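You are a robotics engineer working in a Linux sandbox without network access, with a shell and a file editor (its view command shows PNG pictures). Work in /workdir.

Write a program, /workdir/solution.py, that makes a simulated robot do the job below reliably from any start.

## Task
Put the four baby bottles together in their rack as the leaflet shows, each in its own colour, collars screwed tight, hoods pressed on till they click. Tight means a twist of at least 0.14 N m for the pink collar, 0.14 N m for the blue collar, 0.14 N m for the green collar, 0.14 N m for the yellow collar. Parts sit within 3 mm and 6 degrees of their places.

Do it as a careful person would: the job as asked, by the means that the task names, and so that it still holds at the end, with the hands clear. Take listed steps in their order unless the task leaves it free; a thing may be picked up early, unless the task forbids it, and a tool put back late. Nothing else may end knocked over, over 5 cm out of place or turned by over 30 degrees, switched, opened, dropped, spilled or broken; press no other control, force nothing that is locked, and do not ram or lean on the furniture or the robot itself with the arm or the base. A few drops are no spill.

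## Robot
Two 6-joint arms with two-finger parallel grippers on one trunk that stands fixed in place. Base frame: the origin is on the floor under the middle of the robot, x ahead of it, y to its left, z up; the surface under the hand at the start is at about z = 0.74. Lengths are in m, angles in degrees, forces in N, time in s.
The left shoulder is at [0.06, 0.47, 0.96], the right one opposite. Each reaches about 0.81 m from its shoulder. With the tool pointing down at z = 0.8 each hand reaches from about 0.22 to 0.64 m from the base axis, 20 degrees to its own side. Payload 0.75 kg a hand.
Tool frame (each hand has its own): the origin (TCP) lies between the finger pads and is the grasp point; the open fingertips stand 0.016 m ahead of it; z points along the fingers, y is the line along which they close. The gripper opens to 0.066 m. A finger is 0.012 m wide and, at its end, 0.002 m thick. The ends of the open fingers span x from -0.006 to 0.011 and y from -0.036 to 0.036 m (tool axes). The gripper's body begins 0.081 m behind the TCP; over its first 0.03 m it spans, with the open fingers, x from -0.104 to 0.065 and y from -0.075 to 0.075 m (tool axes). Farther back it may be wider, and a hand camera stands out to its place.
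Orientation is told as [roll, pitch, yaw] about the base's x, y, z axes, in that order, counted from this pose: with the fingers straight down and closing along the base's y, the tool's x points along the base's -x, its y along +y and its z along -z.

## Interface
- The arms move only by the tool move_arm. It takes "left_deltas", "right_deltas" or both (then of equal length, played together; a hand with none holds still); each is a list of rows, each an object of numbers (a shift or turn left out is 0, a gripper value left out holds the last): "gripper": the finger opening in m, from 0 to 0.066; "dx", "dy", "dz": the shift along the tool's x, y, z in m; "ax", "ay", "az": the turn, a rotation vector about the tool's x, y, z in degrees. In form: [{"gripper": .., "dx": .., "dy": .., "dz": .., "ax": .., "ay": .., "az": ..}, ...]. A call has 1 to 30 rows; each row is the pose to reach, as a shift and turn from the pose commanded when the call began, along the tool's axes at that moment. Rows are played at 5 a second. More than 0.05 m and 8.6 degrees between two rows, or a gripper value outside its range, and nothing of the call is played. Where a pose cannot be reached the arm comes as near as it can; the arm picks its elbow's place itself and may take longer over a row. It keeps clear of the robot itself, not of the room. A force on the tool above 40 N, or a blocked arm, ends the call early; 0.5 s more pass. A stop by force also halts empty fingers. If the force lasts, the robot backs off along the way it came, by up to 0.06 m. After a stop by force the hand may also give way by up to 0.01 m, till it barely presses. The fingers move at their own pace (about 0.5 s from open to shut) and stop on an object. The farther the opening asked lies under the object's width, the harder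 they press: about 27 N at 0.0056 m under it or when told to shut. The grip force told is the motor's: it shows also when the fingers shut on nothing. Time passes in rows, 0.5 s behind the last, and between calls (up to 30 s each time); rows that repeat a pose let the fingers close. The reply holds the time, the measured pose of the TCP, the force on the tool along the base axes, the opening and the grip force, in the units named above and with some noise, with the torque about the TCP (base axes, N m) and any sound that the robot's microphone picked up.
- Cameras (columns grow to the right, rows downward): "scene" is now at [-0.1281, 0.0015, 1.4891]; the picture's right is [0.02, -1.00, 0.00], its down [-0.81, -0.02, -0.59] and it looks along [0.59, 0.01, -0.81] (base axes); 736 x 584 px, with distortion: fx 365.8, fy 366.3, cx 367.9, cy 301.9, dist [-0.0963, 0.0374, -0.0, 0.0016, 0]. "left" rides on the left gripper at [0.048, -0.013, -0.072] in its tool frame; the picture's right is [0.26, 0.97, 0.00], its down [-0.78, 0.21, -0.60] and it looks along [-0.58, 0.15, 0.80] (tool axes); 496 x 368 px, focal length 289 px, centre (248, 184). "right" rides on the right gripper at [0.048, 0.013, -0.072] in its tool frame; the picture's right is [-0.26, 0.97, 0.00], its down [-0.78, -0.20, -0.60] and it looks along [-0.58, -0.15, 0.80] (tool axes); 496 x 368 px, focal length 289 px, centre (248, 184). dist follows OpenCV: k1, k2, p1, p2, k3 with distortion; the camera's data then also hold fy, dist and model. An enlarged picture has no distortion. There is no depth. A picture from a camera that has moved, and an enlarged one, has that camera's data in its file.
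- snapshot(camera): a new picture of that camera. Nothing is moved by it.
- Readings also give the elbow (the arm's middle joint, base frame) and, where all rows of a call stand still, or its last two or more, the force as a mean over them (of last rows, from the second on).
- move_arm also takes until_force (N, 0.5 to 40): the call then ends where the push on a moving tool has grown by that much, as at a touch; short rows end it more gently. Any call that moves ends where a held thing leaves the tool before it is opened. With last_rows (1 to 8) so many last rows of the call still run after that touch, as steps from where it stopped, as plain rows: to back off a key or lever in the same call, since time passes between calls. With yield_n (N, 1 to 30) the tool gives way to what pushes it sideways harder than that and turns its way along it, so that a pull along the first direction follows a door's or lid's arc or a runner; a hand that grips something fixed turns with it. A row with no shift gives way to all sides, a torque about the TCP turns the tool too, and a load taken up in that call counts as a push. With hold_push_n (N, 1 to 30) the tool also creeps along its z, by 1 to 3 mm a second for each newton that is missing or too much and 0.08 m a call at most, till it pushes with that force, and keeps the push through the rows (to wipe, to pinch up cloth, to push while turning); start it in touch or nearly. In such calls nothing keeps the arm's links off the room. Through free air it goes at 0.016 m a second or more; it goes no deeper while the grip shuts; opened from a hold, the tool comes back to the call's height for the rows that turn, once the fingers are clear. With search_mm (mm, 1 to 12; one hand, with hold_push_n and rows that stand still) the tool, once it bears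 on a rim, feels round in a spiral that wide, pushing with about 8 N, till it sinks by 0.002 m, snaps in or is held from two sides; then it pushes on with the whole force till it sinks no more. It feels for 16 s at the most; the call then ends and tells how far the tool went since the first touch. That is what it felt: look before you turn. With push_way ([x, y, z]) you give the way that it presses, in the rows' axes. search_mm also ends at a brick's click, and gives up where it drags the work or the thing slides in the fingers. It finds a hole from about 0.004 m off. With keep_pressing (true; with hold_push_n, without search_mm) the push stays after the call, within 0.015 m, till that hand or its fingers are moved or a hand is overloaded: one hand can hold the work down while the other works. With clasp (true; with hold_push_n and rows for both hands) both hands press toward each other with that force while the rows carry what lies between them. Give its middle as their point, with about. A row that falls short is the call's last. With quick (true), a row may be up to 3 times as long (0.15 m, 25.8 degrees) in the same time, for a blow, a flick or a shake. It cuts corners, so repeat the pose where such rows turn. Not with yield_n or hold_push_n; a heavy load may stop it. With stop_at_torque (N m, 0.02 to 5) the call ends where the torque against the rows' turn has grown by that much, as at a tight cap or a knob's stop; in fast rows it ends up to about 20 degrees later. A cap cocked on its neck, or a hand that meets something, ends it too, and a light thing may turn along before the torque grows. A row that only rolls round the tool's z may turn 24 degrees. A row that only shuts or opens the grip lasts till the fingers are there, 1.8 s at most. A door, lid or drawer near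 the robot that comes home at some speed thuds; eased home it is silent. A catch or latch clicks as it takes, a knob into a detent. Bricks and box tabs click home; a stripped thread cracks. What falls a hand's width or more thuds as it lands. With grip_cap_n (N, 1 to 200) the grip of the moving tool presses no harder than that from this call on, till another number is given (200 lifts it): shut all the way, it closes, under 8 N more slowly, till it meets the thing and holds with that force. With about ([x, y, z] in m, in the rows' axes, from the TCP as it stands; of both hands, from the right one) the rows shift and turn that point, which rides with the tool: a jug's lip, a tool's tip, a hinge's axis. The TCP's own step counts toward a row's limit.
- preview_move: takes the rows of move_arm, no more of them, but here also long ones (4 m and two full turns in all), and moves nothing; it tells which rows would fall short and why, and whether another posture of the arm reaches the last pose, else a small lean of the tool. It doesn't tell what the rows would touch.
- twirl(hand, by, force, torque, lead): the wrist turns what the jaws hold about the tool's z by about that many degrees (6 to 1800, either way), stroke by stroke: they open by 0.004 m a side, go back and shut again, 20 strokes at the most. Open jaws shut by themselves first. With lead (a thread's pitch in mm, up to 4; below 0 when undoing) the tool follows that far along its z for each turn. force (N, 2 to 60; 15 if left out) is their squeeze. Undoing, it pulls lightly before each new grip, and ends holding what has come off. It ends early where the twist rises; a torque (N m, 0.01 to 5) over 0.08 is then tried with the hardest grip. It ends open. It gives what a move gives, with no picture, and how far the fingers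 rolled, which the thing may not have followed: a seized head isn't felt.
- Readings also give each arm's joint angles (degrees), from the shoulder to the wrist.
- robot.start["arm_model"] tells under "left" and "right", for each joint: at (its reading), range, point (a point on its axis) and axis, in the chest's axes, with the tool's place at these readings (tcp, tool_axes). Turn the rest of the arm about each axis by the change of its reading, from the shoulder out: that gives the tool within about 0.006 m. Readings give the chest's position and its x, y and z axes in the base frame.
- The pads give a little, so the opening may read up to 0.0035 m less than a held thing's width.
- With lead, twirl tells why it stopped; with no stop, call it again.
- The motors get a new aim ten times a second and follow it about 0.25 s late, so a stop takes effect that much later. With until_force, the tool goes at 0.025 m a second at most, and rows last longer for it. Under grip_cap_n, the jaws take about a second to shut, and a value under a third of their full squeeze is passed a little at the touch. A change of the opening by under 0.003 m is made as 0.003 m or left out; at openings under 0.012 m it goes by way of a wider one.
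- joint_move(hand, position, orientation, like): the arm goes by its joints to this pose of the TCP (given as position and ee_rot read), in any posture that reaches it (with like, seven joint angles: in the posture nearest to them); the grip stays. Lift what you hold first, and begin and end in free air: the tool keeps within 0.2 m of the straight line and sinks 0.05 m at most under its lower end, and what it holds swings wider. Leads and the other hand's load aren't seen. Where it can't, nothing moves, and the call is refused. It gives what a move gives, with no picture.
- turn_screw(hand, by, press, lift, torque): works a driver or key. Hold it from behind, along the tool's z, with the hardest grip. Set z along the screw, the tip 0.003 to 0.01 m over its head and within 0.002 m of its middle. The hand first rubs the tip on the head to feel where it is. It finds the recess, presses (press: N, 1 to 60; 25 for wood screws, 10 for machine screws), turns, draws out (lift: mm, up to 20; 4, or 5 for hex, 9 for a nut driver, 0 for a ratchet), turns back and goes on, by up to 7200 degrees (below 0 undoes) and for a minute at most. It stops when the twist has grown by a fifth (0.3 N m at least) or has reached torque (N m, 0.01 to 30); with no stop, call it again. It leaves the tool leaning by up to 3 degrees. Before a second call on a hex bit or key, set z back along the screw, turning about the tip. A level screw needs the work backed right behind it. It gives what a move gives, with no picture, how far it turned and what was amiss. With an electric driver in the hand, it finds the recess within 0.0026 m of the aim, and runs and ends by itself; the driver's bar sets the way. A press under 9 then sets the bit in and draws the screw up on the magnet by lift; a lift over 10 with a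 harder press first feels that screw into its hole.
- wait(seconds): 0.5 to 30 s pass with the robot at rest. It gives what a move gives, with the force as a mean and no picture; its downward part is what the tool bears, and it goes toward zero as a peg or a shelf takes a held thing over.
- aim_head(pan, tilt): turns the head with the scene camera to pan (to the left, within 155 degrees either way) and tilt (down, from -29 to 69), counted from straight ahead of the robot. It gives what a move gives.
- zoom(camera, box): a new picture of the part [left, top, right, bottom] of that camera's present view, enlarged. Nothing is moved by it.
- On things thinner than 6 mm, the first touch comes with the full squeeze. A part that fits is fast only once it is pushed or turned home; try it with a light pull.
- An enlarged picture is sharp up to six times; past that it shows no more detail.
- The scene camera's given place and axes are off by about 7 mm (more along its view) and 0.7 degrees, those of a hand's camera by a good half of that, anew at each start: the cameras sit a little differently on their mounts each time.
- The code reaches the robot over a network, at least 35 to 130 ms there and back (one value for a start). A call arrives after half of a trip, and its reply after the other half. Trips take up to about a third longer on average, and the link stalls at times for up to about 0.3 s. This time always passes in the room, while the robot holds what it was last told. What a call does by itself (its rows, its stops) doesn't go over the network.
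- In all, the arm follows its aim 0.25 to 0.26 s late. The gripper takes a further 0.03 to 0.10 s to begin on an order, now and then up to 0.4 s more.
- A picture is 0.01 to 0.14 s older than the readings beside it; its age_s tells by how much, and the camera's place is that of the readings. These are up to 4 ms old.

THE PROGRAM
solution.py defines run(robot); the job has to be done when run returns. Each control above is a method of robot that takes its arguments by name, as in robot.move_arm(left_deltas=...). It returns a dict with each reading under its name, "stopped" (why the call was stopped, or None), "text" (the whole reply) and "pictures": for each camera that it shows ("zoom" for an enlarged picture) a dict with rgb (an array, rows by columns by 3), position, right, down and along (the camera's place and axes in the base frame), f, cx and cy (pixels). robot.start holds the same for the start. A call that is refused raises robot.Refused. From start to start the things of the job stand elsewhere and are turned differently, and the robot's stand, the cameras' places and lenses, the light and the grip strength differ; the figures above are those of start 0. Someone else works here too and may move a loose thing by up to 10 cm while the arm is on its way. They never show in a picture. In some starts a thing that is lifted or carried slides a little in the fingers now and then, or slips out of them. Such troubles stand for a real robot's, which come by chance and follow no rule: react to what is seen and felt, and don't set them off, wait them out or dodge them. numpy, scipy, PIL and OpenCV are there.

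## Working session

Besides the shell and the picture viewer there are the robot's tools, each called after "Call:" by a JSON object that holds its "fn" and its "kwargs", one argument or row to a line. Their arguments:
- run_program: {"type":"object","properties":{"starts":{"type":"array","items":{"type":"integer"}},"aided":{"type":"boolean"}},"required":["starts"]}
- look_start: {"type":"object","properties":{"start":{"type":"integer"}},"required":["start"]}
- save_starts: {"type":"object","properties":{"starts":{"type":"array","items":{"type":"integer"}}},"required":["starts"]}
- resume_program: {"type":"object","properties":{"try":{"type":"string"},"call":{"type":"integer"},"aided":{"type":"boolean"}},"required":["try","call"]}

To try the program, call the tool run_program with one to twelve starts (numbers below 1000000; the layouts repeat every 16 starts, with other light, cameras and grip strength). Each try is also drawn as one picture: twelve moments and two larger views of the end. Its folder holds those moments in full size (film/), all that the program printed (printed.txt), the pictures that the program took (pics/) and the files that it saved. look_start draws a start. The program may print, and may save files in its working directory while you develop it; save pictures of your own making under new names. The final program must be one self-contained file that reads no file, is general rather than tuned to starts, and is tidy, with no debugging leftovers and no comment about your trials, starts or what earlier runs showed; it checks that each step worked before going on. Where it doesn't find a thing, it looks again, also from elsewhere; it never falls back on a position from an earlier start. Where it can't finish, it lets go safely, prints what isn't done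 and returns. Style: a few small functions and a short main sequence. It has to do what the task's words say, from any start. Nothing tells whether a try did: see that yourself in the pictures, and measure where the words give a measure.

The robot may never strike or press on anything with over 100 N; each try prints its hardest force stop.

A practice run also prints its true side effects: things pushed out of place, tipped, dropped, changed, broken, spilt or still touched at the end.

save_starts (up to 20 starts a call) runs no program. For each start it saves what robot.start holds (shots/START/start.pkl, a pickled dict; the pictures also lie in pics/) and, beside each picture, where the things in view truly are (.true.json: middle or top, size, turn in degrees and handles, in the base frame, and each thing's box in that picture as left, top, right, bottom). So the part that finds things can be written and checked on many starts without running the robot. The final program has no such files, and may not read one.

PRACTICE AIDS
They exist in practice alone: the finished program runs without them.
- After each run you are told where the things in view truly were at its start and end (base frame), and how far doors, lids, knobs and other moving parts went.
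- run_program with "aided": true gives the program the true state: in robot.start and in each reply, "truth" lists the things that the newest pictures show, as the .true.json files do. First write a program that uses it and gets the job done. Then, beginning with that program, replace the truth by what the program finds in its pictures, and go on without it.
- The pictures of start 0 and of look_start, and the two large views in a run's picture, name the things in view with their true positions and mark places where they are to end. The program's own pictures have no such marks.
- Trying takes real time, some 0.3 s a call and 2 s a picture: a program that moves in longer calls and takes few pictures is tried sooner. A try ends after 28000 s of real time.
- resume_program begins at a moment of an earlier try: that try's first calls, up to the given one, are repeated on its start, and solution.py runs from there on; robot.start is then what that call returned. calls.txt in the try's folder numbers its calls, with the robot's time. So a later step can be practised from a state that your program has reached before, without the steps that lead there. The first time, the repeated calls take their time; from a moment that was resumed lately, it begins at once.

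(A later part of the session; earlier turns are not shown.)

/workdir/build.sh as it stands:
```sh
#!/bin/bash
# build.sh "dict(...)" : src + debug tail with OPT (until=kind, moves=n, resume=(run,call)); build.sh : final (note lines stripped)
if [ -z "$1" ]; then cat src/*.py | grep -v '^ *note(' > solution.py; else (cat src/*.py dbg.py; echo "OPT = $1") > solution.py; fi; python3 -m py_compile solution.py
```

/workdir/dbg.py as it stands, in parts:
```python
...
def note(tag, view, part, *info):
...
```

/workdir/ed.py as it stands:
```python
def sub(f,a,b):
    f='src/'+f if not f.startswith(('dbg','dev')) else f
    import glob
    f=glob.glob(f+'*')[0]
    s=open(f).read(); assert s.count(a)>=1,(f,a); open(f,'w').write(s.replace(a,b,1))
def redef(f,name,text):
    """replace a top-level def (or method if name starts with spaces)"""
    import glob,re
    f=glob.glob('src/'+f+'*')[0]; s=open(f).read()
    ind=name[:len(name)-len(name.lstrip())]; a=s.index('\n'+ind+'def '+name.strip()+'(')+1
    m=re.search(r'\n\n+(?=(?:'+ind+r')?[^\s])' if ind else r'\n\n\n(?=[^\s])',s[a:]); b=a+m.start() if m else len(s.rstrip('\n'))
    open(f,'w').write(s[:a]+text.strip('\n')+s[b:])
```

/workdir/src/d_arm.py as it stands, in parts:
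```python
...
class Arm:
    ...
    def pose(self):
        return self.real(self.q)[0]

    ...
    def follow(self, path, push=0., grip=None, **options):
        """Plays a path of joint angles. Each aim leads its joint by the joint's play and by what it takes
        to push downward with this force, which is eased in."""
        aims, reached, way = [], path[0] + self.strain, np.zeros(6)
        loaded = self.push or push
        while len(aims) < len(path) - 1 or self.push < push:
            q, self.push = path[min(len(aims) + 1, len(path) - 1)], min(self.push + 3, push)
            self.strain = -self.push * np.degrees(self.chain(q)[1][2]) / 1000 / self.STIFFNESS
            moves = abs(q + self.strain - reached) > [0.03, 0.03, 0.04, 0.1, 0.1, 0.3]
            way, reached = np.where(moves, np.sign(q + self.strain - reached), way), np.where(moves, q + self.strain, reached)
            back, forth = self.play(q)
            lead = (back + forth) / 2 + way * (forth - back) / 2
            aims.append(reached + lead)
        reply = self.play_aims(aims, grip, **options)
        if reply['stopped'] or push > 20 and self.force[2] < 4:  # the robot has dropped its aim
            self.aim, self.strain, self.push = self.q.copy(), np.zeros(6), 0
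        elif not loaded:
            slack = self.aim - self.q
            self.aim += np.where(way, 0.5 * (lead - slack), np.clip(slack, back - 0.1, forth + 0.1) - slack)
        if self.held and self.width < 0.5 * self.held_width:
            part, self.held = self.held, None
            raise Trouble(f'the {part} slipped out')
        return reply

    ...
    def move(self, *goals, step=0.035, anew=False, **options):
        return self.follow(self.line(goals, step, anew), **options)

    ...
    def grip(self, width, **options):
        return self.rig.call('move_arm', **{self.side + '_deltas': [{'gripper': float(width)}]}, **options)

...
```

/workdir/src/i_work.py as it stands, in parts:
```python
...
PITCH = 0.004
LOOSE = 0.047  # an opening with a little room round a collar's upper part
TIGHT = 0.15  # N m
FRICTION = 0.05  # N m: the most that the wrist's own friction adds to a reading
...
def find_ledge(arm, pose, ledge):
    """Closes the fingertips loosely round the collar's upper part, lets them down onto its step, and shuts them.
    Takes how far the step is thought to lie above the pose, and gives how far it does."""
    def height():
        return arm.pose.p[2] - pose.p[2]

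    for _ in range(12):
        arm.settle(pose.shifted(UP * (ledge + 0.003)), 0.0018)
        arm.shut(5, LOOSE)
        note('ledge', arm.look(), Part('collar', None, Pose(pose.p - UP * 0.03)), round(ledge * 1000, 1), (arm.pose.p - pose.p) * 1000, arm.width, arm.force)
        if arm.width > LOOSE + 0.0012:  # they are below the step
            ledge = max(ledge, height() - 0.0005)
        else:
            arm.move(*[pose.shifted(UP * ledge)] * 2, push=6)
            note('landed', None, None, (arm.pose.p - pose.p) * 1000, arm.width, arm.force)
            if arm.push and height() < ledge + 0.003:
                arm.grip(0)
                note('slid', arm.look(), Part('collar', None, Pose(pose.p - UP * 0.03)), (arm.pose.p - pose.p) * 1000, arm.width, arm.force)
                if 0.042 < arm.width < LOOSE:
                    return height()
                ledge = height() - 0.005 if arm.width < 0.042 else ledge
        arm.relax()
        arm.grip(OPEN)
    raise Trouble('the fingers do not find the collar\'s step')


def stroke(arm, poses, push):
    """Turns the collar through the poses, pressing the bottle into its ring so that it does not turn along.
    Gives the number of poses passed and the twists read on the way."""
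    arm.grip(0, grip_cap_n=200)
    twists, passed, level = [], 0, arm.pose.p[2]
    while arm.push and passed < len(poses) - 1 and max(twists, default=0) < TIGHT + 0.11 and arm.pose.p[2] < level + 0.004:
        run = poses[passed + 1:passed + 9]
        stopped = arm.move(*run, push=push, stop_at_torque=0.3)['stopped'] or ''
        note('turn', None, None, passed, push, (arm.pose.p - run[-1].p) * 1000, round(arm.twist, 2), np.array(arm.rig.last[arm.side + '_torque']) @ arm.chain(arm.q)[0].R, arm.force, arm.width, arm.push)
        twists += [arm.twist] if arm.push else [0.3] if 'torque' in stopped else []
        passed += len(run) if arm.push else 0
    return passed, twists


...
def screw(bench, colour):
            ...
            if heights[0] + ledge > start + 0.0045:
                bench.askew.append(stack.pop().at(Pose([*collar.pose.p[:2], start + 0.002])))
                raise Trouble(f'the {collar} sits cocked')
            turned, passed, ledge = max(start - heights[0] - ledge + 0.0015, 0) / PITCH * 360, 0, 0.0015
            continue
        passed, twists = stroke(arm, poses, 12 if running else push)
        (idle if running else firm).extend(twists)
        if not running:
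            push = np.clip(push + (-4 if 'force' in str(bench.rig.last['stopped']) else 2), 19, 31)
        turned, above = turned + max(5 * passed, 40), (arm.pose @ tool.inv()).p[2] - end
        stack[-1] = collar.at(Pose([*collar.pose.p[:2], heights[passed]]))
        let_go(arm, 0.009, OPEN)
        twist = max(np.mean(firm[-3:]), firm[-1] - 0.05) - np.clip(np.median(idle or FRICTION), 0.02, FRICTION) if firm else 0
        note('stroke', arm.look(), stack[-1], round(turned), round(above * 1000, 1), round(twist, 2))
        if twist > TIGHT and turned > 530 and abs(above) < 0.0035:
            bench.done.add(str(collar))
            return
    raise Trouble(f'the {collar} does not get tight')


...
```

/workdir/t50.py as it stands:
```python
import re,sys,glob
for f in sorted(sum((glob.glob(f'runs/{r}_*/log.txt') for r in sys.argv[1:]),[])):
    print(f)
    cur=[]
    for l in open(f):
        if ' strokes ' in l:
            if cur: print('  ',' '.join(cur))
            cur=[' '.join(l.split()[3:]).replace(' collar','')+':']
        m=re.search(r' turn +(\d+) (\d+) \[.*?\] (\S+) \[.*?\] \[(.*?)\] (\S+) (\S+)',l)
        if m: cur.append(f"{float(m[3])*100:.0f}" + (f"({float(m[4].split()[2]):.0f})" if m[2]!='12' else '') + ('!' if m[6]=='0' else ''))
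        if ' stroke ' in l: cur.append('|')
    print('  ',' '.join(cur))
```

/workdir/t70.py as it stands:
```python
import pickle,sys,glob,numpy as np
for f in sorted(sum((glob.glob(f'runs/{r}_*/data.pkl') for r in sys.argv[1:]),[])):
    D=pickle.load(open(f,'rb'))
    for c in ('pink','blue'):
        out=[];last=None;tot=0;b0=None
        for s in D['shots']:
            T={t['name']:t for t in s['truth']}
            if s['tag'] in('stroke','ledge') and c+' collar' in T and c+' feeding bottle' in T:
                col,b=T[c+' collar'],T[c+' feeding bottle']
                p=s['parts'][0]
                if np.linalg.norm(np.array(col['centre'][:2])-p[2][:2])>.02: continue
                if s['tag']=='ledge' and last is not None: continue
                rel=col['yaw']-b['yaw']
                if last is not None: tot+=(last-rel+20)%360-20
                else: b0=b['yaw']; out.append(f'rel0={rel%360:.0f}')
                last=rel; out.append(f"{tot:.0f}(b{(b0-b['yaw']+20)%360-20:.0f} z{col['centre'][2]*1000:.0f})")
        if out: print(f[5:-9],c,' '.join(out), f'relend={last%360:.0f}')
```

```bash
cd /workdir && python3 - <<'E'
from ed import *
sub('i_', "if arm.width > LOOSE + 0.0012:", "if arm.width > LOOSE + 0.0025:")
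sub('d_', "min(self.push + 3, push)\n", "min(self.push + np.interp(self.push, [12, 21], [3, 1]), push)\n")
sub('d_', """            q, self.push = path[min(len(aims) + 1, len(path) - 1)], min(self.push + np.interp(self.push, [12, 21], [3, 1]), push)
""", """            q = path[min(len(aims) + 1, len(path) - 1)]
            self.push = min(self.push + np.interp(self.push, [12, 21], [3, 1]), push)
""")
sub('i_', """    arm.grip(0, grip_cap_n=200)
    twists, passed, level = [], 0, arm.pose.p[2]
    while arm.push and passed < len(poses) - 1 and max(twists, default=0) < TIGHT + 0.11 and""",
"""    arm.grip(0, grip_cap_n=200)
    twists, passed, level = [], 0, arm.pose.p[2]
    arm.move(poses[0], push=push)
    while arm.push and passed < len(poses) - 1 and sure(twists) < TIGHT + FRICTION + 0.045 and""")
sub('i_', "TIGHT = 0.15  # N m", "TIGHT = 0.14  # N m")
sub('i_', """def stroke(arm, poses, push):""", '''def sure(twists):
    """The highest twist that these noisy readings vouch for."""
    *_, second, highest = sorted([0, 0, *twists])
    return max(second, highest - 0.05)


def stroke(arm, poses, push):''')
sub('i_', """        twist = max(np.mean(firm[-3:]), firm[-1] - 0.05) - np.clip(np.median(idle or FRICTION), 0.02, FRICTION) if firm else 0
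""", """        twist = sure(firm) - np.clip(np.median(idle or FRICTION), 0.02, FRICTION)
""")
sub('i_', "if twist > TIGHT and turned > 530", "if twist > TIGHT + max(0.05 - 0.003 * len(firm), 0.015) and turned > 530")
sub('i_', "push = np.clip(push + (-4 if 'force' in str(bench.rig.last['stopped']) else 2), 19, 31)", "push = np.clip(push + (-2 if 'force' in str(bench.rig.last['stopped']) else 2), 21, 31)")
E
sed -n '/^def sure/,/^def press/p' src/i_work.py
```

```text
def sure(twists):
    """The highest twist that these noisy readings vouch for."""
    *_, second, highest = sorted([0, 0, *twists])
    return max(second, highest - 0.05)


def stroke(arm, poses, push):
    """Turns the collar through the poses, pressing the bottle into its ring so that it does not turn along.
    Gives the number of poses passed and the twists read on the way."""
    arm.grip(0, grip_cap_n=200)
    twists, passed, level = [], 0, arm.pose.p[2]
    arm.move(poses[0], push=push)
    while arm.push and passed < len(poses) - 1 and sure(twists) < TIGHT + FRICTION + 0.045 and arm.pose.p[2] < level + 0.004:
        run = poses[passed + 1:passed + 9]
        stopped = arm.move(*run, push=push, stop_at_torque=0.3)['stopped'] or ''
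        note('turn', None, None, passed, push, (arm.pose.p - run[-1].p) * 1000, round(arm.twist, 2), np.array(arm.rig.last[arm.side + '_torque']) @ arm.chain(arm.q)[0].R, arm.force, arm.width, arm.push)
        twists += [arm.twist] if arm.push else [0.3] if 'torque' in stopped else []
        passed += len(run) if arm.push else 0
    return passed, twists


def face(bench, arm, colour, pose):
    """Goes near the pose and looks at the stack's top part. Gives how far that lies from where it was thought to."""
    top = bench.stacks[colour][-1]
    bench.go(arm, viewpoint(arm, pose, top), OPEN)
    if locate(bench, arm.look(), colour) < 0.3:
        check_seat(bench, arm, colour, bench.stacks[colour].pop())
        raise Trouble(f'the {top} does not sit where it sat')
    return bench.stacks[colour][-1].pose.p - top.pose.p


def screw(bench, colour):
    """Screws a collar down, stroke by stroke, till it is tight. One that sits cocked counts as loose again."""
    arm, tool, angles = stroke_plan(bench, colour)
    hover = Pose(bench.stacks[colour][-1].pose.p + UP * 0.06, turn(UP * angles.mean())) @ tool
    arm.glide(arm.within_reach(hover.shifted(face(bench, arm, colour, hover))), grip=OPEN)
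    *_, teat, collar = stack = bench.stacks[colour]
    start, end = teat.pose.p[2] + SEATS['collar'] - np.array([0, THREAD])
    note('strokes', None, collar, arm.side, round(180 - tool.lean), len(angles) * 5 - 5)
    turned, passed = (start - collar.pose.p[2]) / PITCH * 360, len(angles) // 2
    ledge, push, idle, firm = 0.0005, 27, [], []
    for _ in range(int(1100 / np.ptp(angles)) + 5):
        heights = np.maximum(start - (turned + angles[0] - angles) * PITCH / 360, end)
        poses = [Pose([*collar.pose.p[:2], z], turn(UP * angle)) @ tool for z, angle in zip(heights, angles)]
        arm.move(*[pose.shifted(UP * 0.011) for pose in poses[passed:0:-4] + poses[:1]])
        ledge, running = find_ledge(arm, poses[0], np.clip(ledge, -0.001, 0.003)), heights[-1] > end
        if ledge > 0.0045:  # it has not gone down as far as it was turned
            let_go(arm, 0.009, OPEN)
            if heights[0] + ledge > start + 0.0045:
                bench.askew.append(stack.pop().at(Pose([*collar.pose.p[:2], start + 0.002])))
                raise Trouble(f'the {collar} sits cocked')
            turned, passed, ledge = max(start - heights[0] - ledge + 0.0015, 0) / PITCH * 360, 0, 0.0015
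            continue
        passed, twists = stroke(arm, poses, 12 if running else push)
        (idle if running else firm).extend(twists)
        if not running:
            push = np.clip(push + (-2 if 'force' in str(bench.rig.last['stopped']) else 2), 21, 31)
        turned, above = turned + max(5 * passed, 40), (arm.pose @ tool.inv()).p[2] - end
        stack[-1] = collar.at(Pose([*collar.pose.p[:2], heights[passed]]))
        let_go(arm, 0.009, OPEN)
        twist = sure(firm) - np.clip(np.median(idle or FRICTION), 0.02, FRICTION)
        note('stroke', arm.look(), stack[-1], round(turned), round(above * 1000, 1), round(twist, 2))
        if twist > TIGHT + max(0.05 - 0.003 * len(firm), 0.015) and turned > 530 and abs(above) < 0.0035:
            bench.done.add(str(collar))
            return
    raise Trouble(f'the {collar} does not get tight')


def press(bench, colour):
```

```bash
cd /workdir && python3 - <<'E'
from ed import *
sub('i_', "sure(twists) < TIGHT + FRICTION + 0.045", "sure(twists) < TIGHT + MARGIN + FRICTION")
sub('i_', "TIGHT = 0.14  # N m\n", "TIGHT, MARGIN = 0.14, 0.05  # N m\n")
sub('i_', "max(0.05 - 0.003 * len(firm), 0.015)", "max(MARGIN - 0.003 * len(firm), 0.015)")
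sub('i_', "turned, passed, ledge = max(start - heights[0] - ledge + 0.0015, 0) / PITCH * 360, 0, 0.0015", "turned, passed, ledge, firm = max(start - heights[0] - ledge + 0.0015, 0) / PITCH * 360, 0, 0.0015, []")
sub('i_', """    arm.move(poses[0], push=push)
""", """    arm.move(poses[0], push=push)
    note('bearing', None, None, push, (arm.pose.p - poses[0].p) * 1000, arm.force, arm.push)
""")
E
./build.sh "dict()" && python3 lint.py
```

```text
undefined persist {'trouble'}
unused globals {'_Bench', 'os'}
unused attrs set()
```

Call:
{"fn": "run_program", "kwargs": {
  "starts": [229,235,236,234,227,225,233,228],
  "aided": true
}}

```text
start 229: the program ran to its end; ended at 1700 s after 1281 calls; force stops 4, the hardest at 40 N; side effects: none; picture: runs/031_start229/film.png
truly, at the start (base frame, m): bottle rack middle [0.563, 0.028, 0.754], turned -91.0 degrees; pink feeding bottle middle [0.66, 0.222, 0.793], turned -120.0 degrees; vent tube middle [0.668, -0.352, 0.782], turned -93.0 degrees; teat middle [0.448, -0.242, 0.765], turned -50.0 degrees; blue feeding bottle middle [0.549, 0.349, 0.793], turned 170.0 degrees; vent tube middle [0.709, -0.224, 0.757], turned 132.0 degrees; teat middle [0.533, -0.179, 0.765], turned -93.0 degrees; green feeding bottle middle [0.686, 0.394, 0.793], turned 92.0 degrees; vent tube middle [0.71, -0.283, 0.756], turned -91.0 degrees; teat middle [0.524, -0.344, 0.765], turned -93.0 degrees; yellow feeding bottle middle [0.66, 0.307, 0.793], turned -45.0 degrees; vent tube middle [0.62, -0.3, 0.756], turned -91.0 degrees; teat middle [0.653, -0.432, 0.761], turned -48.0 degrees; pink collar middle [0.452, -0.34, 0.753], turned -93.0 degrees; pink hood middle [0.473, 0.406, 0.769], turned -104.0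 degrees; blue collar middle [0.605, -0.183, 0.753], turned -93.0 degrees
truly, at the end (base frame, m): bottle rack middle [0.454, 0.002, 0.754], turned -91.0 degrees; pink feeding bottle middle [0.498, 0.046, 0.798], turned -170.0 degrees; blue feeding bottle middle [0.497, -0.043, 0.798], turned 23.0 degrees; green feeding bottle middle [0.408, 0.048, 0.798], turned -96.0 degrees; yellow feeding bottle middle [0.408, -0.043, 0.798], turned 91.0 degrees; pink collar middle [0.498, 0.046, 0.845], turned 82.0 degrees; pink hood middle [0.498, 0.046, 0.874], turned -135.0 degrees; blue collar middle [0.497, -0.043, 0.845], turned -29.0 degrees; blue hood middle [0.497, -0.043, 0.874], turned -135.0 degrees; green collar middle [0.408, 0.048, 0.845], turned -24.0 degrees; green hood middle [0.408, 0.048, 0.874], turned -91.0 degrees; yellow collar middle [0.408, -0.043, 0.845], turned -92.0 degrees; yellow hood middle [0.408, -0.043, 0.874], turned -135.0 degrees

start 235: the program ran to its end; ended at 2303 s after 1038 calls; force stops 0; side effects: none; picture: runs/031_start235/film.png
truly, at the start (base frame, m): bottle rack middle [0.583, 0.099, 0.754], turned -72.0 degrees; pink feeding bottle middle [0.66, 0.272, 0.793], turned -120.0 degrees; vent tube middle [0.651, -0.37, 0.768], turned 111.0 degrees; teat middle [0.459, -0.22, 0.765], turned -91.0 degrees; blue feeding bottle middle [0.565, 0.407, 0.793], turned 29.0 degrees; vent tube middle [0.676, -0.14, 0.782], turned -91.0 degrees; teat middle [0.532, -0.138, 0.765], turned -91.0 degrees; green feeding bottle middle [0.66, 0.442, 0.793], turned -70.0 degrees; vent tube middle [0.675, -0.223, 0.782], turned -91.0 degrees; teat middle [0.539, -0.328, 0.765], turned 121.0 degrees;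 yellow feeding bottle middle [0.66, 0.357, 0.793], turned -45.0 degrees; vent tube middle [0.613, -0.26, 0.756], turned -7.0 degrees; teat middle [0.546, -0.406, 0.761], turned 114.0 degrees; pink collar middle [0.458, -0.303, 0.753], turned -91.0 degrees; pink hood middle [0.458, 0.458, 0.769], turned 82.0 degrees; blue collar middle [0.604, -0.139, 0.753], turned -91.0 degrees
truly, at the end (base frame, m): bottle rack middle [0.456, 0.015, 0.754], turned -89.0 degrees; pink feeding bottle middle [0.5, 0.061, 0.798], turned -152.0 degrees; vent tube middle [0.651, -0.37, 0.768], turned 111.0 degrees; teat middle [0.459, -0.22, 0.765], turned -91.0 degrees; blue feeding bottle middle [0.502, -0.029, 0.798], turned -17.0 degrees; vent tube middle [0.676, -0.14, 0.782], turned -91.0 degrees; teat middle [0.532, -0.138, 0.765], turned -91.0 degrees; green feeding bottle middle [0.409, 0.058, 0.798], turned -115.0 degrees; vent tube middle [0.675, -0.223, 0.782], turned -91.0 degrees; teat middle [0.539, -0.328, 0.765], turned 121.0 degrees; yellow feeding bottle middle [0.737, 0.304, 0.769], turned 174.0 degrees; vent tube middle [0.613, -0.26, 0.756], turned -7.0 degrees; teat middle [0.546, -0.406, 0.761], turned 114.0 degrees; pink collar middle [0.458, -0.303, 0.753], turned -91.0 degrees; pink hood middle [0.461, 0.457, 0.769], turned 82.0 degrees; blue collar middle [0.604, -0.139, 0.753], turned -91.0 degrees

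start 236: the program ran to its end; ended at 1753 s after 1279 calls; force stops 7, the hardest at 40 N; side effects: none; picture: runs/031_start236/film.png
truly, at the start (base frame, m): bottle rack middle [0.606, 0.048, 0.754], turned -74.0 degrees; pink feeding bottle middle [0.634, 0.22, 0.793], turned -121.0 degrees; vent tube middle [0.584, -0.428, 0.752], turned -166.0 degrees; teat middle [0.457, -0.273, 0.765], turned -90.0 degrees; blue feeding bottle middle [0.525, 0.347, 0.793], turned -99.0 degrees; vent tube middle [0.673, -0.19, 0.782], turned -90.0 degrees; teat middle [0.529, -0.19, 0.765], turned -90.0 degrees; green feeding bottle middle [0.638, 0.39, 0.793], turned -71.0 degrees; vent tube middle [0.673, -0.308, 0.756], turned 175.0 degrees; teat middle [0.541, -0.342, 0.765], turned 15.0 degrees; yellow feeding bottle middle [0.636, 0.305, 0.793], turned -46.0 degrees; vent tube middle [0.601, -0.273, 0.782], turned -90.0 degrees; teat middle [0.61, -0.333, 0.765], turned -124.0 degrees; pink collar middle [0.466, -0.436, 0.749], turned 88.0 degrees; pink hood middle [0.448, 0.395, 0.769], turned -91.0 degrees; blue collar middle [0.601, -0.19, 0.753], turned -90.0 degrees
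truly, at the end (base frame, m): bottle rack middle [0.456, 0.003, 0.754], turned -89.0 degrees; pink feeding bottle middle [0.499, 0.049, 0.798], turned -162.0 degrees; blue feeding bottle middle [0.5, -0.041, 0.798], turned -45.0 degrees; green feeding bottle middle [0.41, 0.048, 0.798], turned 76.0 degrees; yellow feeding bottle middle [0.41, -0.042, 0.798], turned 85.0 degrees; pink collar middle [0.499, 0.049, 0.845], turned -147.0 degrees; pink hood middle [0.499, 0.049, 0.874], turned -121.0 degrees; blue collar middle [0.5, -0.041, 0.845], turned 176.0 degrees; blue hood middle [0.5, -0.041, 0.874], turned -136.0 degrees; green collar middle [0.41, 0.048, 0.845], turned -60.0 degrees; green hood middle [0.41, 0.048, 0.874], turned -90.0 degrees; yellow collar middle [0.41, -0.042, 0.845], turned -86.0 degrees; yellow hood middle [0.41, -0.042, 0.874], turned -136.0 degrees

start 234: the program ran to its end; ended at 1517 s after 1134 calls; force stops 0; side effects: none; picture: runs/031_start234/film.png
truly, at the start (base frame, m): bottle rack middle [0.482, -0.039, 0.754], turned 79.0 degrees; pink feeding bottle middle [0.61, 0.122, 0.793], turned -120.0 degrees; vent tube middle [0.634, -0.52, 0.768], turned -153.0 degrees; teat middle [0.407, -0.373, 0.765], turned -90.0 degrees; blue feeding bottle middle [0.515, 0.292, 0.793], turned -95.0 degrees; vent tube middle [0.623, -0.29, 0.782], turned -90.0 degrees; teat middle [0.479, -0.29, 0.765], turned -90.0 degrees; green feeding bottle middle [0.61, 0.292, 0.793], turned -70.0 degrees; vent tube middle [0.623, -0.373, 0.782], turned -90.0 degrees; teat middle [0.412, -0.576, 0.761], turned -13.0 degrees; yellow feeding bottle middle [0.58, 0.203, 0.793], turned 17.0 degrees; vent tube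 middle [0.551, -0.373, 0.782], turned -90.0 degrees; teat middle [0.551, -0.456, 0.765], turned -90.0 degrees; pink collar middle [0.407, -0.456, 0.753], turned -90.0 degrees; pink hood middle [0.412, 0.307, 0.769], turned 107.0 degrees; blue collar middle [0.551, -0.29, 0.753], turned -90.0 degrees
truly, at the end (base frame, m): bottle rack middle [0.405, -0.031, 0.754], turned 89.0 degrees; pink feeding bottle middle [0.36, -0.076, 0.798], turned -150.0 degrees; vent tube middle [0.36, -0.077, 0.833], turned -93.0 degrees; teat middle [0.449, -0.077, 0.87], turned -61.0 degrees; blue feeding bottle middle [0.359, 0.014, 0.798], turned -139.0 degrees; vent tube middle [0.45, 0.014, 0.833], turned -45.0 degrees; teat middle [0.358, 0.014, 0.87], turned -59.0 degrees; green feeding bottle middle [0.45, -0.077, 0.798], turned -114.0 degrees; teat middle [0.35, -0.649, 0.761], turned -11.0 degrees; yellow feeding bottle middle [0.45, 0.013, 0.798], turned 1.0 degrees; vent tube middle [0.449, -0.077, 0.833], turned -61.0 degrees; teat middle [0.359, -0.077, 0.87], turned -45.0 degrees; pink collar middle [0.407, -0.456, 0.753], turned -90.0 degrees; pink hood middle [0.412, 0.307, 0.769], turned 107.0 degrees; blue collar middle [0.551, -0.29, 0.753], turned -90.0 degrees; blue hood middle [0.515, 0.122, 0.769], turned -90.0 degrees

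start 227: the program ran to its end; ended at 1381 s after 1041 calls; force stops 1, the hardest at 42 N; side effects: none; picture: runs/031_start227/film.png
truly, at the start (base frame, m): bottle rack middle [0.479, 0.006, 0.754], turned -84.0 degrees; pink feeding bottle middle [0.564, 0.169, 0.793], turned -120.0 degrees; vent tube middle [0.506, -0.402, 0.772], turned -162.0 degrees; teat middle [0.357, -0.323, 0.765], turned -90.0 degrees; blue feeding bottle middle [0.479, 0.355, 0.793], turned -123.0 degrees; vent tube middle [0.573, -0.24, 0.782], turned -90.0 degrees; teat middle [0.429, -0.24, 0.765], turned -90.0 degrees; green feeding bottle middle [0.565, 0.339, 0.793], turned -70.0 degrees; vent tube middle [0.626, -0.302, 0.768], turned -76.0 degrees; teat middle [0.363, -0.481, 0.761], turned -107.0 degrees; yellow feeding bottle middle [0.564, 0.254, 0.793], turned -45.0 degrees; vent tube middle [0.501, -0.323, 0.782], turned -90.0 degrees; teat middle [0.485, -0.485, 0.761], turned 135.0 degrees; pink collar middle [0.413, -0.395, 0.753], turned -11.0 degrees; pink hood middle [0.375, 0.34, 0.769], turned -90.0 degrees; blue collar middle [0.501, -0.24, 0.753], turned -90.0 degrees
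truly, at the end (base frame, m): bottle rack middle [0.354, -0.006, 0.754], turned -91.0 degrees; pink feeding bottle middle [0.4, 0.037, 0.798], turned 135.0 degrees; blue feeding bottle middle [0.397, -0.052, 0.798], turned 12.0 degrees; green feeding bottle middle [0.31, 0.039, 0.798], turned 46.0 degrees; yellow feeding bottle middle [0.308, -0.051, 0.798], turned 75.0 degrees; pink collar middle [0.4, 0.037, 0.845], turned 170.0 degrees; pink hood middle [0.4, 0.037, 0.874], turned -121.0 degrees; blue collar middle [0.397, -0.052, 0.845], turned -86.0 degrees; blue hood middle [0.397, -0.052, 0.874], turned -119.0 degrees; green collar middle [0.31, 0.039, 0.845], turned -89.0 degrees; green hood middle [0.31, 0.039, 0.874], turned -91.0 degrees; yellow collar middle [0.308, -0.051, 0.845], turned 0.0 degrees; yellow hood middle [0.308, -0.051, 0.874], turned 66.0 degrees; teat tray middle [0.467, -0.321, 0.765], turned -91.0 degrees; bottle tray middle [0.469, 0.255, 0.745], turned -90.0 degrees

start 225: the program ran to its end; ended at 1562 s after 1165 calls; force stops 5, the hardest at 41 N; side effects: none; picture: runs/031_start225/film.png
truly, at the start (base frame, m): bottle rack middle [0.549, -0.005, 0.754], turned -88.0 degrees; pink feeding bottle middle [0.613, 0.166, 0.793], turned -121.0 degrees; vent tube middle [0.544, -0.376, 0.772], turned 6.0 degrees; teat middle [0.407, -0.323, 0.765], turned -90.0 degrees; blue feeding bottle middle [0.646, 0.417, 0.789], turned -76.0 degrees; vent tube middle [0.692, -0.234, 0.752], turned -142.0 degrees; teat middle [0.479, -0.24, 0.765], turned -90.0 degrees; green feeding bottle middle [0.577, 0.411, 0.789], turned 6.0 degrees; vent tube middle [0.623, -0.323, 0.782], turned -90.0 degrees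; teat middle [0.492, -0.473, 0.761], turned 49.0 degrees; yellow feeding bottle middle [0.621, 0.259, 0.793], turned 14.0 degrees; vent tube middle [0.684, -0.299, 0.768], turned -103.0 degrees; teat middle [0.633, -0.478, 0.761], turned 3.0 degrees; pink collar middle [0.407, -0.406, 0.753], turned -90.0 degrees; pink hood middle [0.474, 0.415, 0.765], turned -12.0 degrees; blue collar middle [0.551, -0.24, 0.753], turned -90.0 degrees
truly, at the end (base frame, m): bottle rack middle [0.406, 0.002, 0.754], turned -90.0 degrees; pink feeding bottle middle [0.451, 0.048, 0.798], turned 22.0 degrees; blue feeding bottle middle [0.452, -0.043, 0.798], turned -34.0 degrees; green feeding bottle middle [0.361, 0.046, 0.798], turned -84.0 degrees; yellow feeding bottle middle [0.362, -0.043, 0.798], turned -116.0 degrees; pink collar middle [0.451, 0.048, 0.845], turned 0.0 degrees; pink hood middle [0.451, 0.048, 0.874], turned -42.0 degrees; blue collar middle [0.452, -0.043, 0.845], turned -169.0 degrees; blue hood middle [0.452, -0.043, 0.874], turned -121.0 degrees; green collar middle [0.361, 0.046, 0.845], turned 91.0 degrees; green hood middle [0.361, 0.046, 0.874], turned -91.0 degrees; yellow collar middle [0.362, -0.043, 0.845], turned 75.0 degrees; yellow hood middle [0.362, -0.043, 0.874], turned -121.0 degrees; teat tray middle [0.514, -0.323, 0.765], turned -90.0 degrees

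start 233: the program ran to its end; ended at 1553 s after 1168 calls; force stops 1, the hardest at 40 N; side effects: none; picture: runs/031_start233/film.png
truly, at the start (base frame, m): bottle rack middle [0.443, -0.042, 0.754], turned -101.0 degrees; pink feeding bottle middle [0.56, 0.122, 0.793], turned -120.0 degrees; vent tube middle [0.497, -0.432, 0.772], turned 87.0 degrees; teat middle [0.357, -0.373, 0.765], turned -90.0 degrees; blue feeding bottle middle [0.452, 0.308, 0.793], turned 141.0 degrees; vent tube middle [0.573, -0.29, 0.782], turned -90.0 degrees; teat middle [0.429, -0.29, 0.765], turned -90.0 degrees; green feeding bottle middle [0.584, 0.307, 0.793], turned -116.0 degrees; vent tube middle [0.538, -0.385, 0.756], turned 169.0 degrees; teat middle [0.585, -0.524, 0.761], turned -106.0 degrees; yellow feeding bottle middle [0.445, 0.212, 0.793], turned 6.0 degrees; vent tube middle [0.501, -0.373, 0.782], turned -90.0 degrees; teat middle [0.449, -0.535, 0.761], turned -140.0 degrees; pink collar middle [0.357, -0.456, 0.753], turned -90.0 degrees; pink hood middle [0.349, 0.303, 0.769], turned 179.0 degrees; blue collar middle [0.501, -0.29, 0.753], turned -90.0 degrees
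truly, at the end (base frame, m): bottle rack middle [0.354, -0.031, 0.754], turned -91.0 degrees; pink feeding bottle middle [0.399, 0.014, 0.798], turned 88.0 degrees; blue feeding bottle middle [0.398, -0.077, 0.798], turned 88.0 degrees; green feeding bottle middle [0.308, 0.014, 0.798], turned 5.0 degrees; yellow feeding bottle middle [0.308, -0.076, 0.798], turned -41.0 degrees; pink collar middle [0.399, 0.014, 0.845], turned 12.0 degrees; pink hood middle [0.399, 0.014, 0.874], turned 149.0 degrees; blue collar middle [0.398, -0.077, 0.845], turned 71.0 degrees; blue hood middle [0.398, -0.077, 0.874], turned -120.0 degrees; green collar middle [0.308, 0.014, 0.845], turned -62.0 degrees; green hood middle [0.308, 0.014, 0.874], turned -90.0 degrees; yellow collar middle [0.308, -0.076, 0.845], turned 116.0 degrees; yellow hood middle [0.308, -0.076, 0.874], turned 165.0 degrees; teat tray middle [0.466, -0.386, 0.765], turned -92.0 degrees

start 228: the program ran to its end; ended at 1514 s after 1110 calls; force stops 3, the hardest at 40 N; side effects: none; picture: runs/031_start228/film.png
truly, at the start (base frame, m): bottle rack middle [0.441, 0.097, 0.754], turned -87.0 degrees; pink feeding bottle middle [0.56, 0.272, 0.793], turned -120.0 degrees; vent tube middle [0.544, -0.352, 0.755], turned 173.0 degrees; teat middle [0.357, -0.223, 0.765], turned -90.0 degrees; blue feeding bottle middle [0.464, 0.396, 0.793], turned -75.0 degrees; vent tube middle [0.573, -0.14, 0.782], turned -90.0 degrees; teat middle [0.429, -0.14, 0.765], turned -90.0 degrees; green feeding bottle middle [0.56, 0.442, 0.793], turned -70.0 degrees; vent tube middle [0.591, -0.254, 0.772], turned 150.0 degrees; teat middle [0.44, -0.382, 0.761], turned 55.0 degrees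; yellow feeding bottle middle [0.56, 0.357, 0.793], turned -45.0 degrees; vent tube middle [0.501, -0.223, 0.782], turned -90.0 degrees; teat middle [0.501, -0.306, 0.765], turned -90.0 degrees; pink collar middle [0.348, -0.324, 0.753], turned 171.0 degrees; pink hood middle [0.37, 0.442, 0.769], turned -90.0 degrees; blue collar middle [0.501, -0.14, 0.753], turned -90.0 degrees
truly, at the end (base frame, m): bottle rack middle [0.354, 0.011, 0.754], turned -89.0 degrees; pink feeding bottle middle [0.398, 0.057, 0.798], turned 147.0 degrees; blue feeding bottle middle [0.399, -0.034, 0.798], turned -147.0 degrees; green feeding bottle middle [0.308, 0.055, 0.798], turned 48.0 degrees; yellow feeding bottle middle [0.309, -0.035, 0.798], turned 78.0 degrees; pink collar middle [0.398, 0.057, 0.845], turned -2.0 degrees; pink hood middle [0.398, 0.057, 0.874], turned -135.0 degrees; blue collar middle [0.399, -0.034, 0.845], turned 73.0 degrees; blue hood middle [0.399, -0.034, 0.874], turned -120.0 degrees; green collar middle [0.308, 0.055, 0.845], turned -117.0 degrees; green hood middle [0.308, 0.055, 0.874], turned -120.0 degrees; yellow collar middle [0.309, -0.035, 0.845], turned -57.0 degrees; yellow hood middle [0.309, -0.035, 0.874], turned -155.0 degrees; bottle tray middle [0.465, 0.357, 0.745], turned -90.0 degrees
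```

```bash
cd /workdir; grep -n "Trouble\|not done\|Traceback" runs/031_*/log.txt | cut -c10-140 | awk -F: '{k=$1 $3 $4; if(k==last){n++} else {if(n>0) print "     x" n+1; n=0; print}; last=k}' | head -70
```

```text
start227/log.txt:255:Trouble: the yellow collar is no longer there.
start229/log.txt:182:Trouble: the teat is no longer there.
start229/log.txt:247:Trouble: the teat cannot be brought to its place.
     x2
start233/log.txt:254:Trouble: the teat slipped out.
     x2
start234/log.txt:197:Trouble: the teat is no longer there.
start234/log.txt:240:Trouble: the teat is not where it was.
     x35
start234/log.txt:687:pink: not done: no collar, no hood
start234/log.txt:688:blue: not done: no collar, no hood
start234/log.txt:689:green: not done: no collar, no hood
start234/log.txt:690:yellow: not done: no teat, no collar, no hood
start235/log.txt:73:Trouble: the yellow bottle slipped out.
start235/log.txt:121:Trouble: the fingers do not get hold of the yellow bottle.
start235/log.txt:135:Trouble: the yellow bottle is not where it was.
     x34
start235/log.txt:602:pink: not done: no vent, no teat, no collar, no hood
start235/log.txt:603:blue: not done: no vent, no teat, no collar, no hood
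start235/log.txt:604:green: not done: no vent, no teat, no collar, no hood
start235/log.txt:605:yellow: not done: no bottle, no vent, no teat, no collar, no hood
```

```bash
cd /workdir && python3 t50.py 031 | cut -c1-200; python3 t70.py 031 | sed -E 's/ z8[0-9]+//g'
```

```text
runs/031_start225/log.txt
   yellow right 0 240: 5 9 6 7 6 5 | 5 3 4 4 7 4 | | 0(25) 24(25) 26(26) |
   blue right 5 160: 7 5 3 5 | 3 7 5 3 | 3 5 3 6 | | 8(20) 17(20) 21(24) 25(23) | 21(21) 21(20) 19(27) 24(26) |
   green left 0 240: 5 5 6 3 -1 6 | 2 4 5 7 1 6 | | 6(23) 30(23) |
   pink left 5 180: 5 1 4 6 2 | 9 4 2 8 7 | 10(16) 2(16) 6(23) 5(20) 24(19) | | | 18(20) 18(18) 23(25) 27(23) 22(23) |
runs/031_start227/log.txt
   blue right 0 240: 5 4 2 1 -0 3 | 7 2 8 6 2 4 | 4(28) 22(27) 18(27) 24(23) 21(23) 22(20) |
   yellow right 0 240: 6 1 6 4 0 4 | 6 6 6 2 3 4 | | 3(26) 22(25) 23(25) 14(14) 21(16) 16(14) |
   pink left 0 240: 3 0 4 3 5 5 | 4 4 4 1 1 7 | 9(25) 19(29) 29(27) |
   green left 0 240: 5 3 4 0 1 6 | 4 1 3 3 2 3 | 7(27) 22(27) 23(28) 19(21) 22(18) 16(17) |
runs/031_start228/log.txt
   yellow right 0 240: 7 6 5 5 4 4 | 6 4 6 4 5 2 | 6(27) 25(28) 22(27) 20(20) 23(20) 18(19) |
   blue right 0 240: 2 4 1 3 4 6 | 8 6 8 3 1 4 | | 7(26) 30(24) |
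   green left 0 240: 9 5 9 5 2 6 | 3 2 -2 7 2 5 | 7(26) 19(27) 24(28) 24(20) 19(18) 21(18) |
   pink left 0 240: 7 7 7 3 5 6 | 1 7 0 2 4 1 | | 2(25) 24(25) 21(25) 20(16) 21(17) 18(16) | | 22(25) 15(26) 26(25) 21(18) 16(18) 17(16) |
runs/031_start229/log.txt
   yellow right 0 240: 7 5 7 2 -1 8 | 3 3 2 5 8 6 | 7(27) 29(26) 21(30) 21(21) 23(18) 18(20) |
   blue right 15 80: 5 5 | 6 6 | 1 4 | 2 8 | 8 7 | -1 6 | | | 7(17) 25(23) | 21(20) 33(25) |
   green left 0 240: 9 5 5 11 3 2 | 11 7 2 7 8 4 | | 8(25) 23(28) 27(26) 23(17) 27(19) |
   pink left 15 80: 5 5 | 4 8 | 4 9 | 1 9 | 0 8 | 4 7 | | 10(19) 33(23) |
runs/031_start233/log.txt
   yellow right 0 240: 8 11 6 7 2 2 | 4 6 10 6 6 4 | 6(26) 32(26) |
   blue right 0 240: 9 8 5 3 6 1 | 6 4 7 5 6 5 | 11(24) 33(24) |
   green left 0 240: 0 7 3 5 2 2 | 7 4 5 4 1 2 | 1(25) 23(26) 22(26) 18(19) 22(16) 21(17) |
   pink left 0 240: 4 1 4 4 0 3 | 10 6 5 4 2 3 | | 7(24) 28(23) 24(24) 25(20) |
runs/031_start234/log.txt
   
runs/031_start235/log.txt
   
runs/031_start236/log.txt
   yellow right 0 240: 3 4 -1 4 2 2 | 9 1 6 2 5 5 | | | 5(24) 21(23) 22(24) 14(16) 15(18) 7(12) |
   blue right 15 80: 2 7 | 3 6 | 5 7 | 4 5 | 5 9 | 2 2 | | -3(16) 21(25) | | 19(20) 24(24) | | 20(20) 22(23) | 26(21) 22(27) |
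   green left 0 240: 5 3 7 6 9 4 | 8 7 4 5 6 5 | | 8(24) 22(22) 24(24) 13(16) 13(19) 24(18) |
   pink left 15 100: 3 10 11 | 3 2 9 | 2 2 4 | 3 9 8 | | 6(20) 6(23) 9(23) | 23(23) 31(25) |
031_start225 pink rel0=152 0(b0) 176(b3) 352(b6) 531(b10) 531(b9) 531(b9) 534(b186) relend=338
031_start225 blue rel0=45 0(b0) 157(b3) 314(b5) 471(b7) 471(b8) 534(b104) 540(b258) relend=225
031_start227 pink rel0=214 0(b0) 237(b3) 473(b6) 540(b57) relend=34
031_start227 blue rel0=78 0(b0) 235(b4) 470(b8) 536(b181) relend=262
031_start228 pink rel0=31 0(b0) 234(b5) 469(b1) 469(b1) 541(b167) 540(b168) 540(b47) relend=211
031_start228 blue rel0=34 0(b0) 236(b4) 472(b7) 472(b7) 534(b24) relend=220
031_start229 pink rel0=72 0(b0) 78(b2) 158(b3) 236(b5) 315(b6) 395(b8) 473(b10) 473(b9) 541(b19) relend=251
031_start229 blue rel0=128 0(b0) 78(b2) 157(b3) 234(b4) 313(b6) 390(b8) 467(b10) 467(b10) 468(b15) 531(b31) 540(b101) relend=308
031_start233 pink rel0=103 0(b0) 235(b5) 472(b9) 474(b13) 539(b107) relend=284
031_start233 blue rel0=159 0(b0) 235(b5) 472(b7) 536(b21) relend=343
031_start236 pink rel0=195 0(b0) 98(b1) 197(b4) 296(b6) 394(b7) 394(b7) 491(b10) 540(b41) relend=15
031_start236 blue rel0=41 0(b0) 79(b3) 157(b4) 234(b6) 313(b9) 392(b10) 469(b12) 473(b11) 532(b31) 531(b31) 533(b109) 533(b108) 535(b185) 540(b259) relend=221
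```

```bash
cd /workdir && for s in 225 228 236; do grep -v "^   ?" runs/031_start$s/log.txt | grep -B2 " bearing  2" | grep -v "^--" | sed -E 's/.*stopped in (row [0-9]+).*limit at ([0-9]+ N).*/   STOP \1 \2/' | grep -v "landed\| ledge " | cut -c1-100; done
```

```text
700s c514 #144 slid None collar [0.4 -0.1 1.7] 0.0457 [3.1 3.7 18.2] 
   STOP row 13 40 N
705s c516  bearing  27 [0.2 -0.7 1.6] [-0.6 -0.9 6.8] 0 
715s c529 #147 slid None collar [0.4 -0.1 1.7] 0.0449 [-0.2 -0.4 12.2] 
718s c531  bearing  25 [0.4 -0.7 1.6] [2.2 4.1 36.0] 25 
873s c649 #171 slid None collar [0.804 -0.456 1.267] 0.0449 [2.5 2.5 11.3]  | T d=[-1.4 2.0 -0.4] ti
   STOP row 13 40 N
878s c651  bearing  27 [0.2 -1.5 1.7] [-6.8 -6.2 -2.0] 0 
889s c664 #174 slid None collar [0.4 -0.1 1.3] 0.0451 [4.7 3.6 14.5]  | T d=[-1.4 2.0 -0.6] tilt 0
893s c666  bearing  25 [0.238 -0.702 0.646] [1.6 -0.1 35.3] 25 
925s c685 #177 slid None collar [-0.077 -0.831 0.992] 0.0452 [-5.5 -5.9 7.2]  | T d=[-0.4 3.0 0.4] t
929s c687  bearing  27 [-0.066 -1.110 0.422] [-1.9 -2.9 32.0] 27 
1084s c793 #198 slid None collar [-0.7 1.1 1.8] 0.0469 [2.8 -2.8 16.1] 
   STOP row 13 41 N
1089s c795  bearing  27 [-0.3 1.0 1.9] [-0.1 1.6 5.7] 0 
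1103s c808 #201 slid None collar [-0.1 0.1 1.8] 0.0444 [2.1 -3.0 13.1] 
1108s c810  bearing  25 [-0.6 0.3 1.6] [6.1 -7.0 35.0] 25 
1263s c927 #225 slid None collar [-0.0 -0.7 1.6] 0.0439 [4.8 -5.3 6.3]  | T d=[1.7 2.7 -0.0] tilt 0
1267s c929  bearing  27 [-0.958 0.332 0.975] [10.0 -12.6 32.1] 27 
1306s c960 #230 slid None collar [-1.5 -0.4 0.6] 0.0467 [-2.9 2.6 14.0]  | T d=[1.7 2.7 0.5] tilt 0
   STOP row 12 40 N
1310s c962  bearing  29 [-1.6 -0.2 2.3] [-8.1 8.5 -2.2] 0 
1320s c975 #233 slid None collar [-0.106 0.535 0.714] 0.0444 [5.6 -8.5 13.1]  | T d=[1.7 0.7 0.5] ti
   STOP row 13 40 N
1325s c977  bearing  27 [-0.4 0.3 2.6] [-8.7 9.7 -1.8] 0 
1334s c989 #236 slid None collar [-0.336 -0.407 0.836] 0.0444 [-5.1 6.8 8.5]  | T d=[1.7 1.7 0.5] ti
1338s c991  bearing  25 [-0.740 -0.255 0.574] [5.8 -6.3 34.4] 25 
702s c527 #137 slid None collar [-0.029 -0.161 0.964] 0.0451 [-0.3 1.0 12.4] 
706s c529  bearing  27 [-0.046 -0.200 0.597] [4.2 5.1 36.7] 27 
867s c635 #157 slid None collar [-0.011 0.452 1.136] 0.0454 [4.6 6.5 16.2]  | T d=[-1.0 -3.3 -1.3] t
   STOP row 13 40 N
872s c637  bearing  27 [0.1 -0.5 1.7] [2.8 4.3 6.6] 0 
886s c650 #160 slid None collar [0.392 0.047 1.036] 0.0461 [3.7 6.2 15.6]  | T d=[-1.0 -4.3 -1.5] ti
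890s c652  bearing  25 [-1.085 -1.015 1.135] [2.6 3.5 34.1] 25 
1033s c754 #179 slid None collar [-0.1 -1.0 1.4] 0.0454 [2.5 -4.6 16.1] 
1037s c756  bearing  27 [0.070 -0.191 1.226] [3.8 -5.4 36.2] 27 
1211s c873 #201 slid None collar [0.799 -0.395 0.714] 0.0439 [5.1 -4.4 16.8]  | T d=[2.9 -1.2 -0.9] 
   STOP row 13 40 N
1216s c875  bearing  27 [0.100 0.424 0.291] [-0.8 1.8 5.0] 0 
1226s c888 #204 slid None collar [0.221 0.467 0.732] 0.0468 [3.1 -3.9 13.6]  | T d=[1.9 -1.2 -1.1] t
1230s c890  bearing  25 [0.2 1.4 0.8] [4.4 -3.3 31.9] 25 
1265s c912 #207 slid None collar [0.819 0.347 0.037] 0.0442 [3.3 -2.7 12.9]  | T d=[2.9 -2.2 -0.1] t
   STOP row 13 40 N
1270s c914  bearing  27 [0.209 0.737 -0.262] [0.6 0.4 5.0] 0 
1279s c926 #210 slid None collar [0.277 0.498 0.078] 0.0442 [1.4 -2.8 12.0]  | T d=[2.9 -3.2 -0.1] t
1284s c928  bearing  25 [0.4 1.6 0.2] [3.7 -2.2 29.7] 25 
710s c510 #138 slid None collar [-0.7 0.5 1.5] 0.0444 [-3.7 -4.5 11.2] 
   STOP row 13 40 N
714s c512  bearing  27 [-0.7 -0.2 1.6] [-2.8 -3.2 2.9] 0 
730s c525 #141 slid None collar [-0.9 -0.0 1.6] 0.0458 [0.8 -0.1 13.5] 
   STOP row 11 40 N
734s c527  bearing  25 [-0.8 -0.5 1.6] [-2.5 -3.9 1.8] 0 
745s c540 #144 slid None collar [0.8 0.2 1.7] 0.0444 [-4.5 -5.6 10.2] 
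749s c542  bearing  23 [0.6 -0.5 1.3] [0.4 1.5 32.0] 23 
982s c729 #181 slid None collar [1.145 -0.123 1.052] 0.0441 [-8.2 -5.8 8.8]  | T d=[-2.8 1.3 0.8] ti
   STOP row 12 40 N
986s c731  bearing  27 [0.3 -0.6 2.8] [-8.8 -7.6 -2.2] 0 
997s c743 #184 slid None collar [0.748 -0.399 1.120] 0.0444 [4.8 2.4 12.9]  | T d=[-2.8 0.3 0.7] til
1001s c745  bearing  25 [0.430 -1.075 0.534] [9.2 6.5 33.1] 25 
1021s c759 #187 slid None collar [0.270 -0.551 0.556] 0.0451 [-7.4 -6.7 8.6]  | T d=[-1.8 2.3 1.7] t
   STOP row 13 40 N
1025s c761  bearing  27 [-0.3 -0.7 2.9] [-7.9 -7.8 -1.3] 0 
1036s c773 #190 slid None collar [0.910 -0.545 0.270] 0.0451 [3.9 3.8 13.3]  | T d=[-2.8 0.3 1.7] ti
1040s c775  bearing  25 [-0.1 -2.0 0.2] [-1.3 -1.9 25.0] 25 
1061s c789 #193 slid None collar [0.288 -0.524 0.479] 0.0448 [4.9 3.9 13.1]  | T d=[-1.8 1.3 1.7] ti
   STOP row 13 40 N
1066s c791  bearing  27 [-0.0 -1.4 2.7] [-9.7 -7.8 -2.1] 0 
1078s c804 #196 slid None collar [0.565 -0.435 0.580] 0.0448 [3.7 3.9 11.8]  | T d=[-2.8 1.3 1.7] ti
1082s c806  bearing  25 [-0.3 -1.7 0.1] [-5.2 -5.4 22.7] 25 
1107s c820 #199 slid None collar [1.5 0.2 0.2] 0.0455 [7.5 4.6 15.5]  | T d=[-3.8 0.3 1.7] tilt 0
1112s c822  bearing  27 [0.248 -0.456 -0.261] [9.4 6.4 34.5] 27 
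1262s c918 #218 slid None collar [0.733 -0.718 0.751] 0.0444 [0.9 0.3 13.0] 
   STOP row 13 40 N
1267s c920  bearing  27 [0.139 -0.221 0.905] [-2.6 3.5 3.7] 0 
1290s c942 #223 slid None collar [0.772 -0.375 0.908] 0.0455 [4.6 -5.5 13.1] 
1295s c944  bearing  25 [0.066 0.445 0.572] [3.2 -3.4 31.8] 25 
1484s c1080 #249 slid None collar [1.087 -0.718 0.818] 0.0455 [0.4 -1.3 12.3]  | T d=[-2.7 0.5 0.9] 
   STOP row 13 40 N
1489s c1082  bearing  27 [-0.0 0.5 2.5] [-7.9 9.6 -2.0] 0 
1500s c1095 #252 slid None collar [-0.1 -0.0 1.5] 0.0451 [-2.6 4.6 10.6]  | T d=[-2.7 -0.5 0.5] tilt
1505s c1097  bearing  25 [-0.114 0.632 1.171] [1.6 -3.8 35.5] 25 
1525s c1112 #255 slid None collar [0.539 -0.079 0.987] 0.0441 [3.7 -4.6 12.0]  | T d=[-1.7 0.5 0.9] 
1529s c1114  bearing  27 [-0.305 0.741 0.384] [-1.4 2.2 31.8] 27 
```

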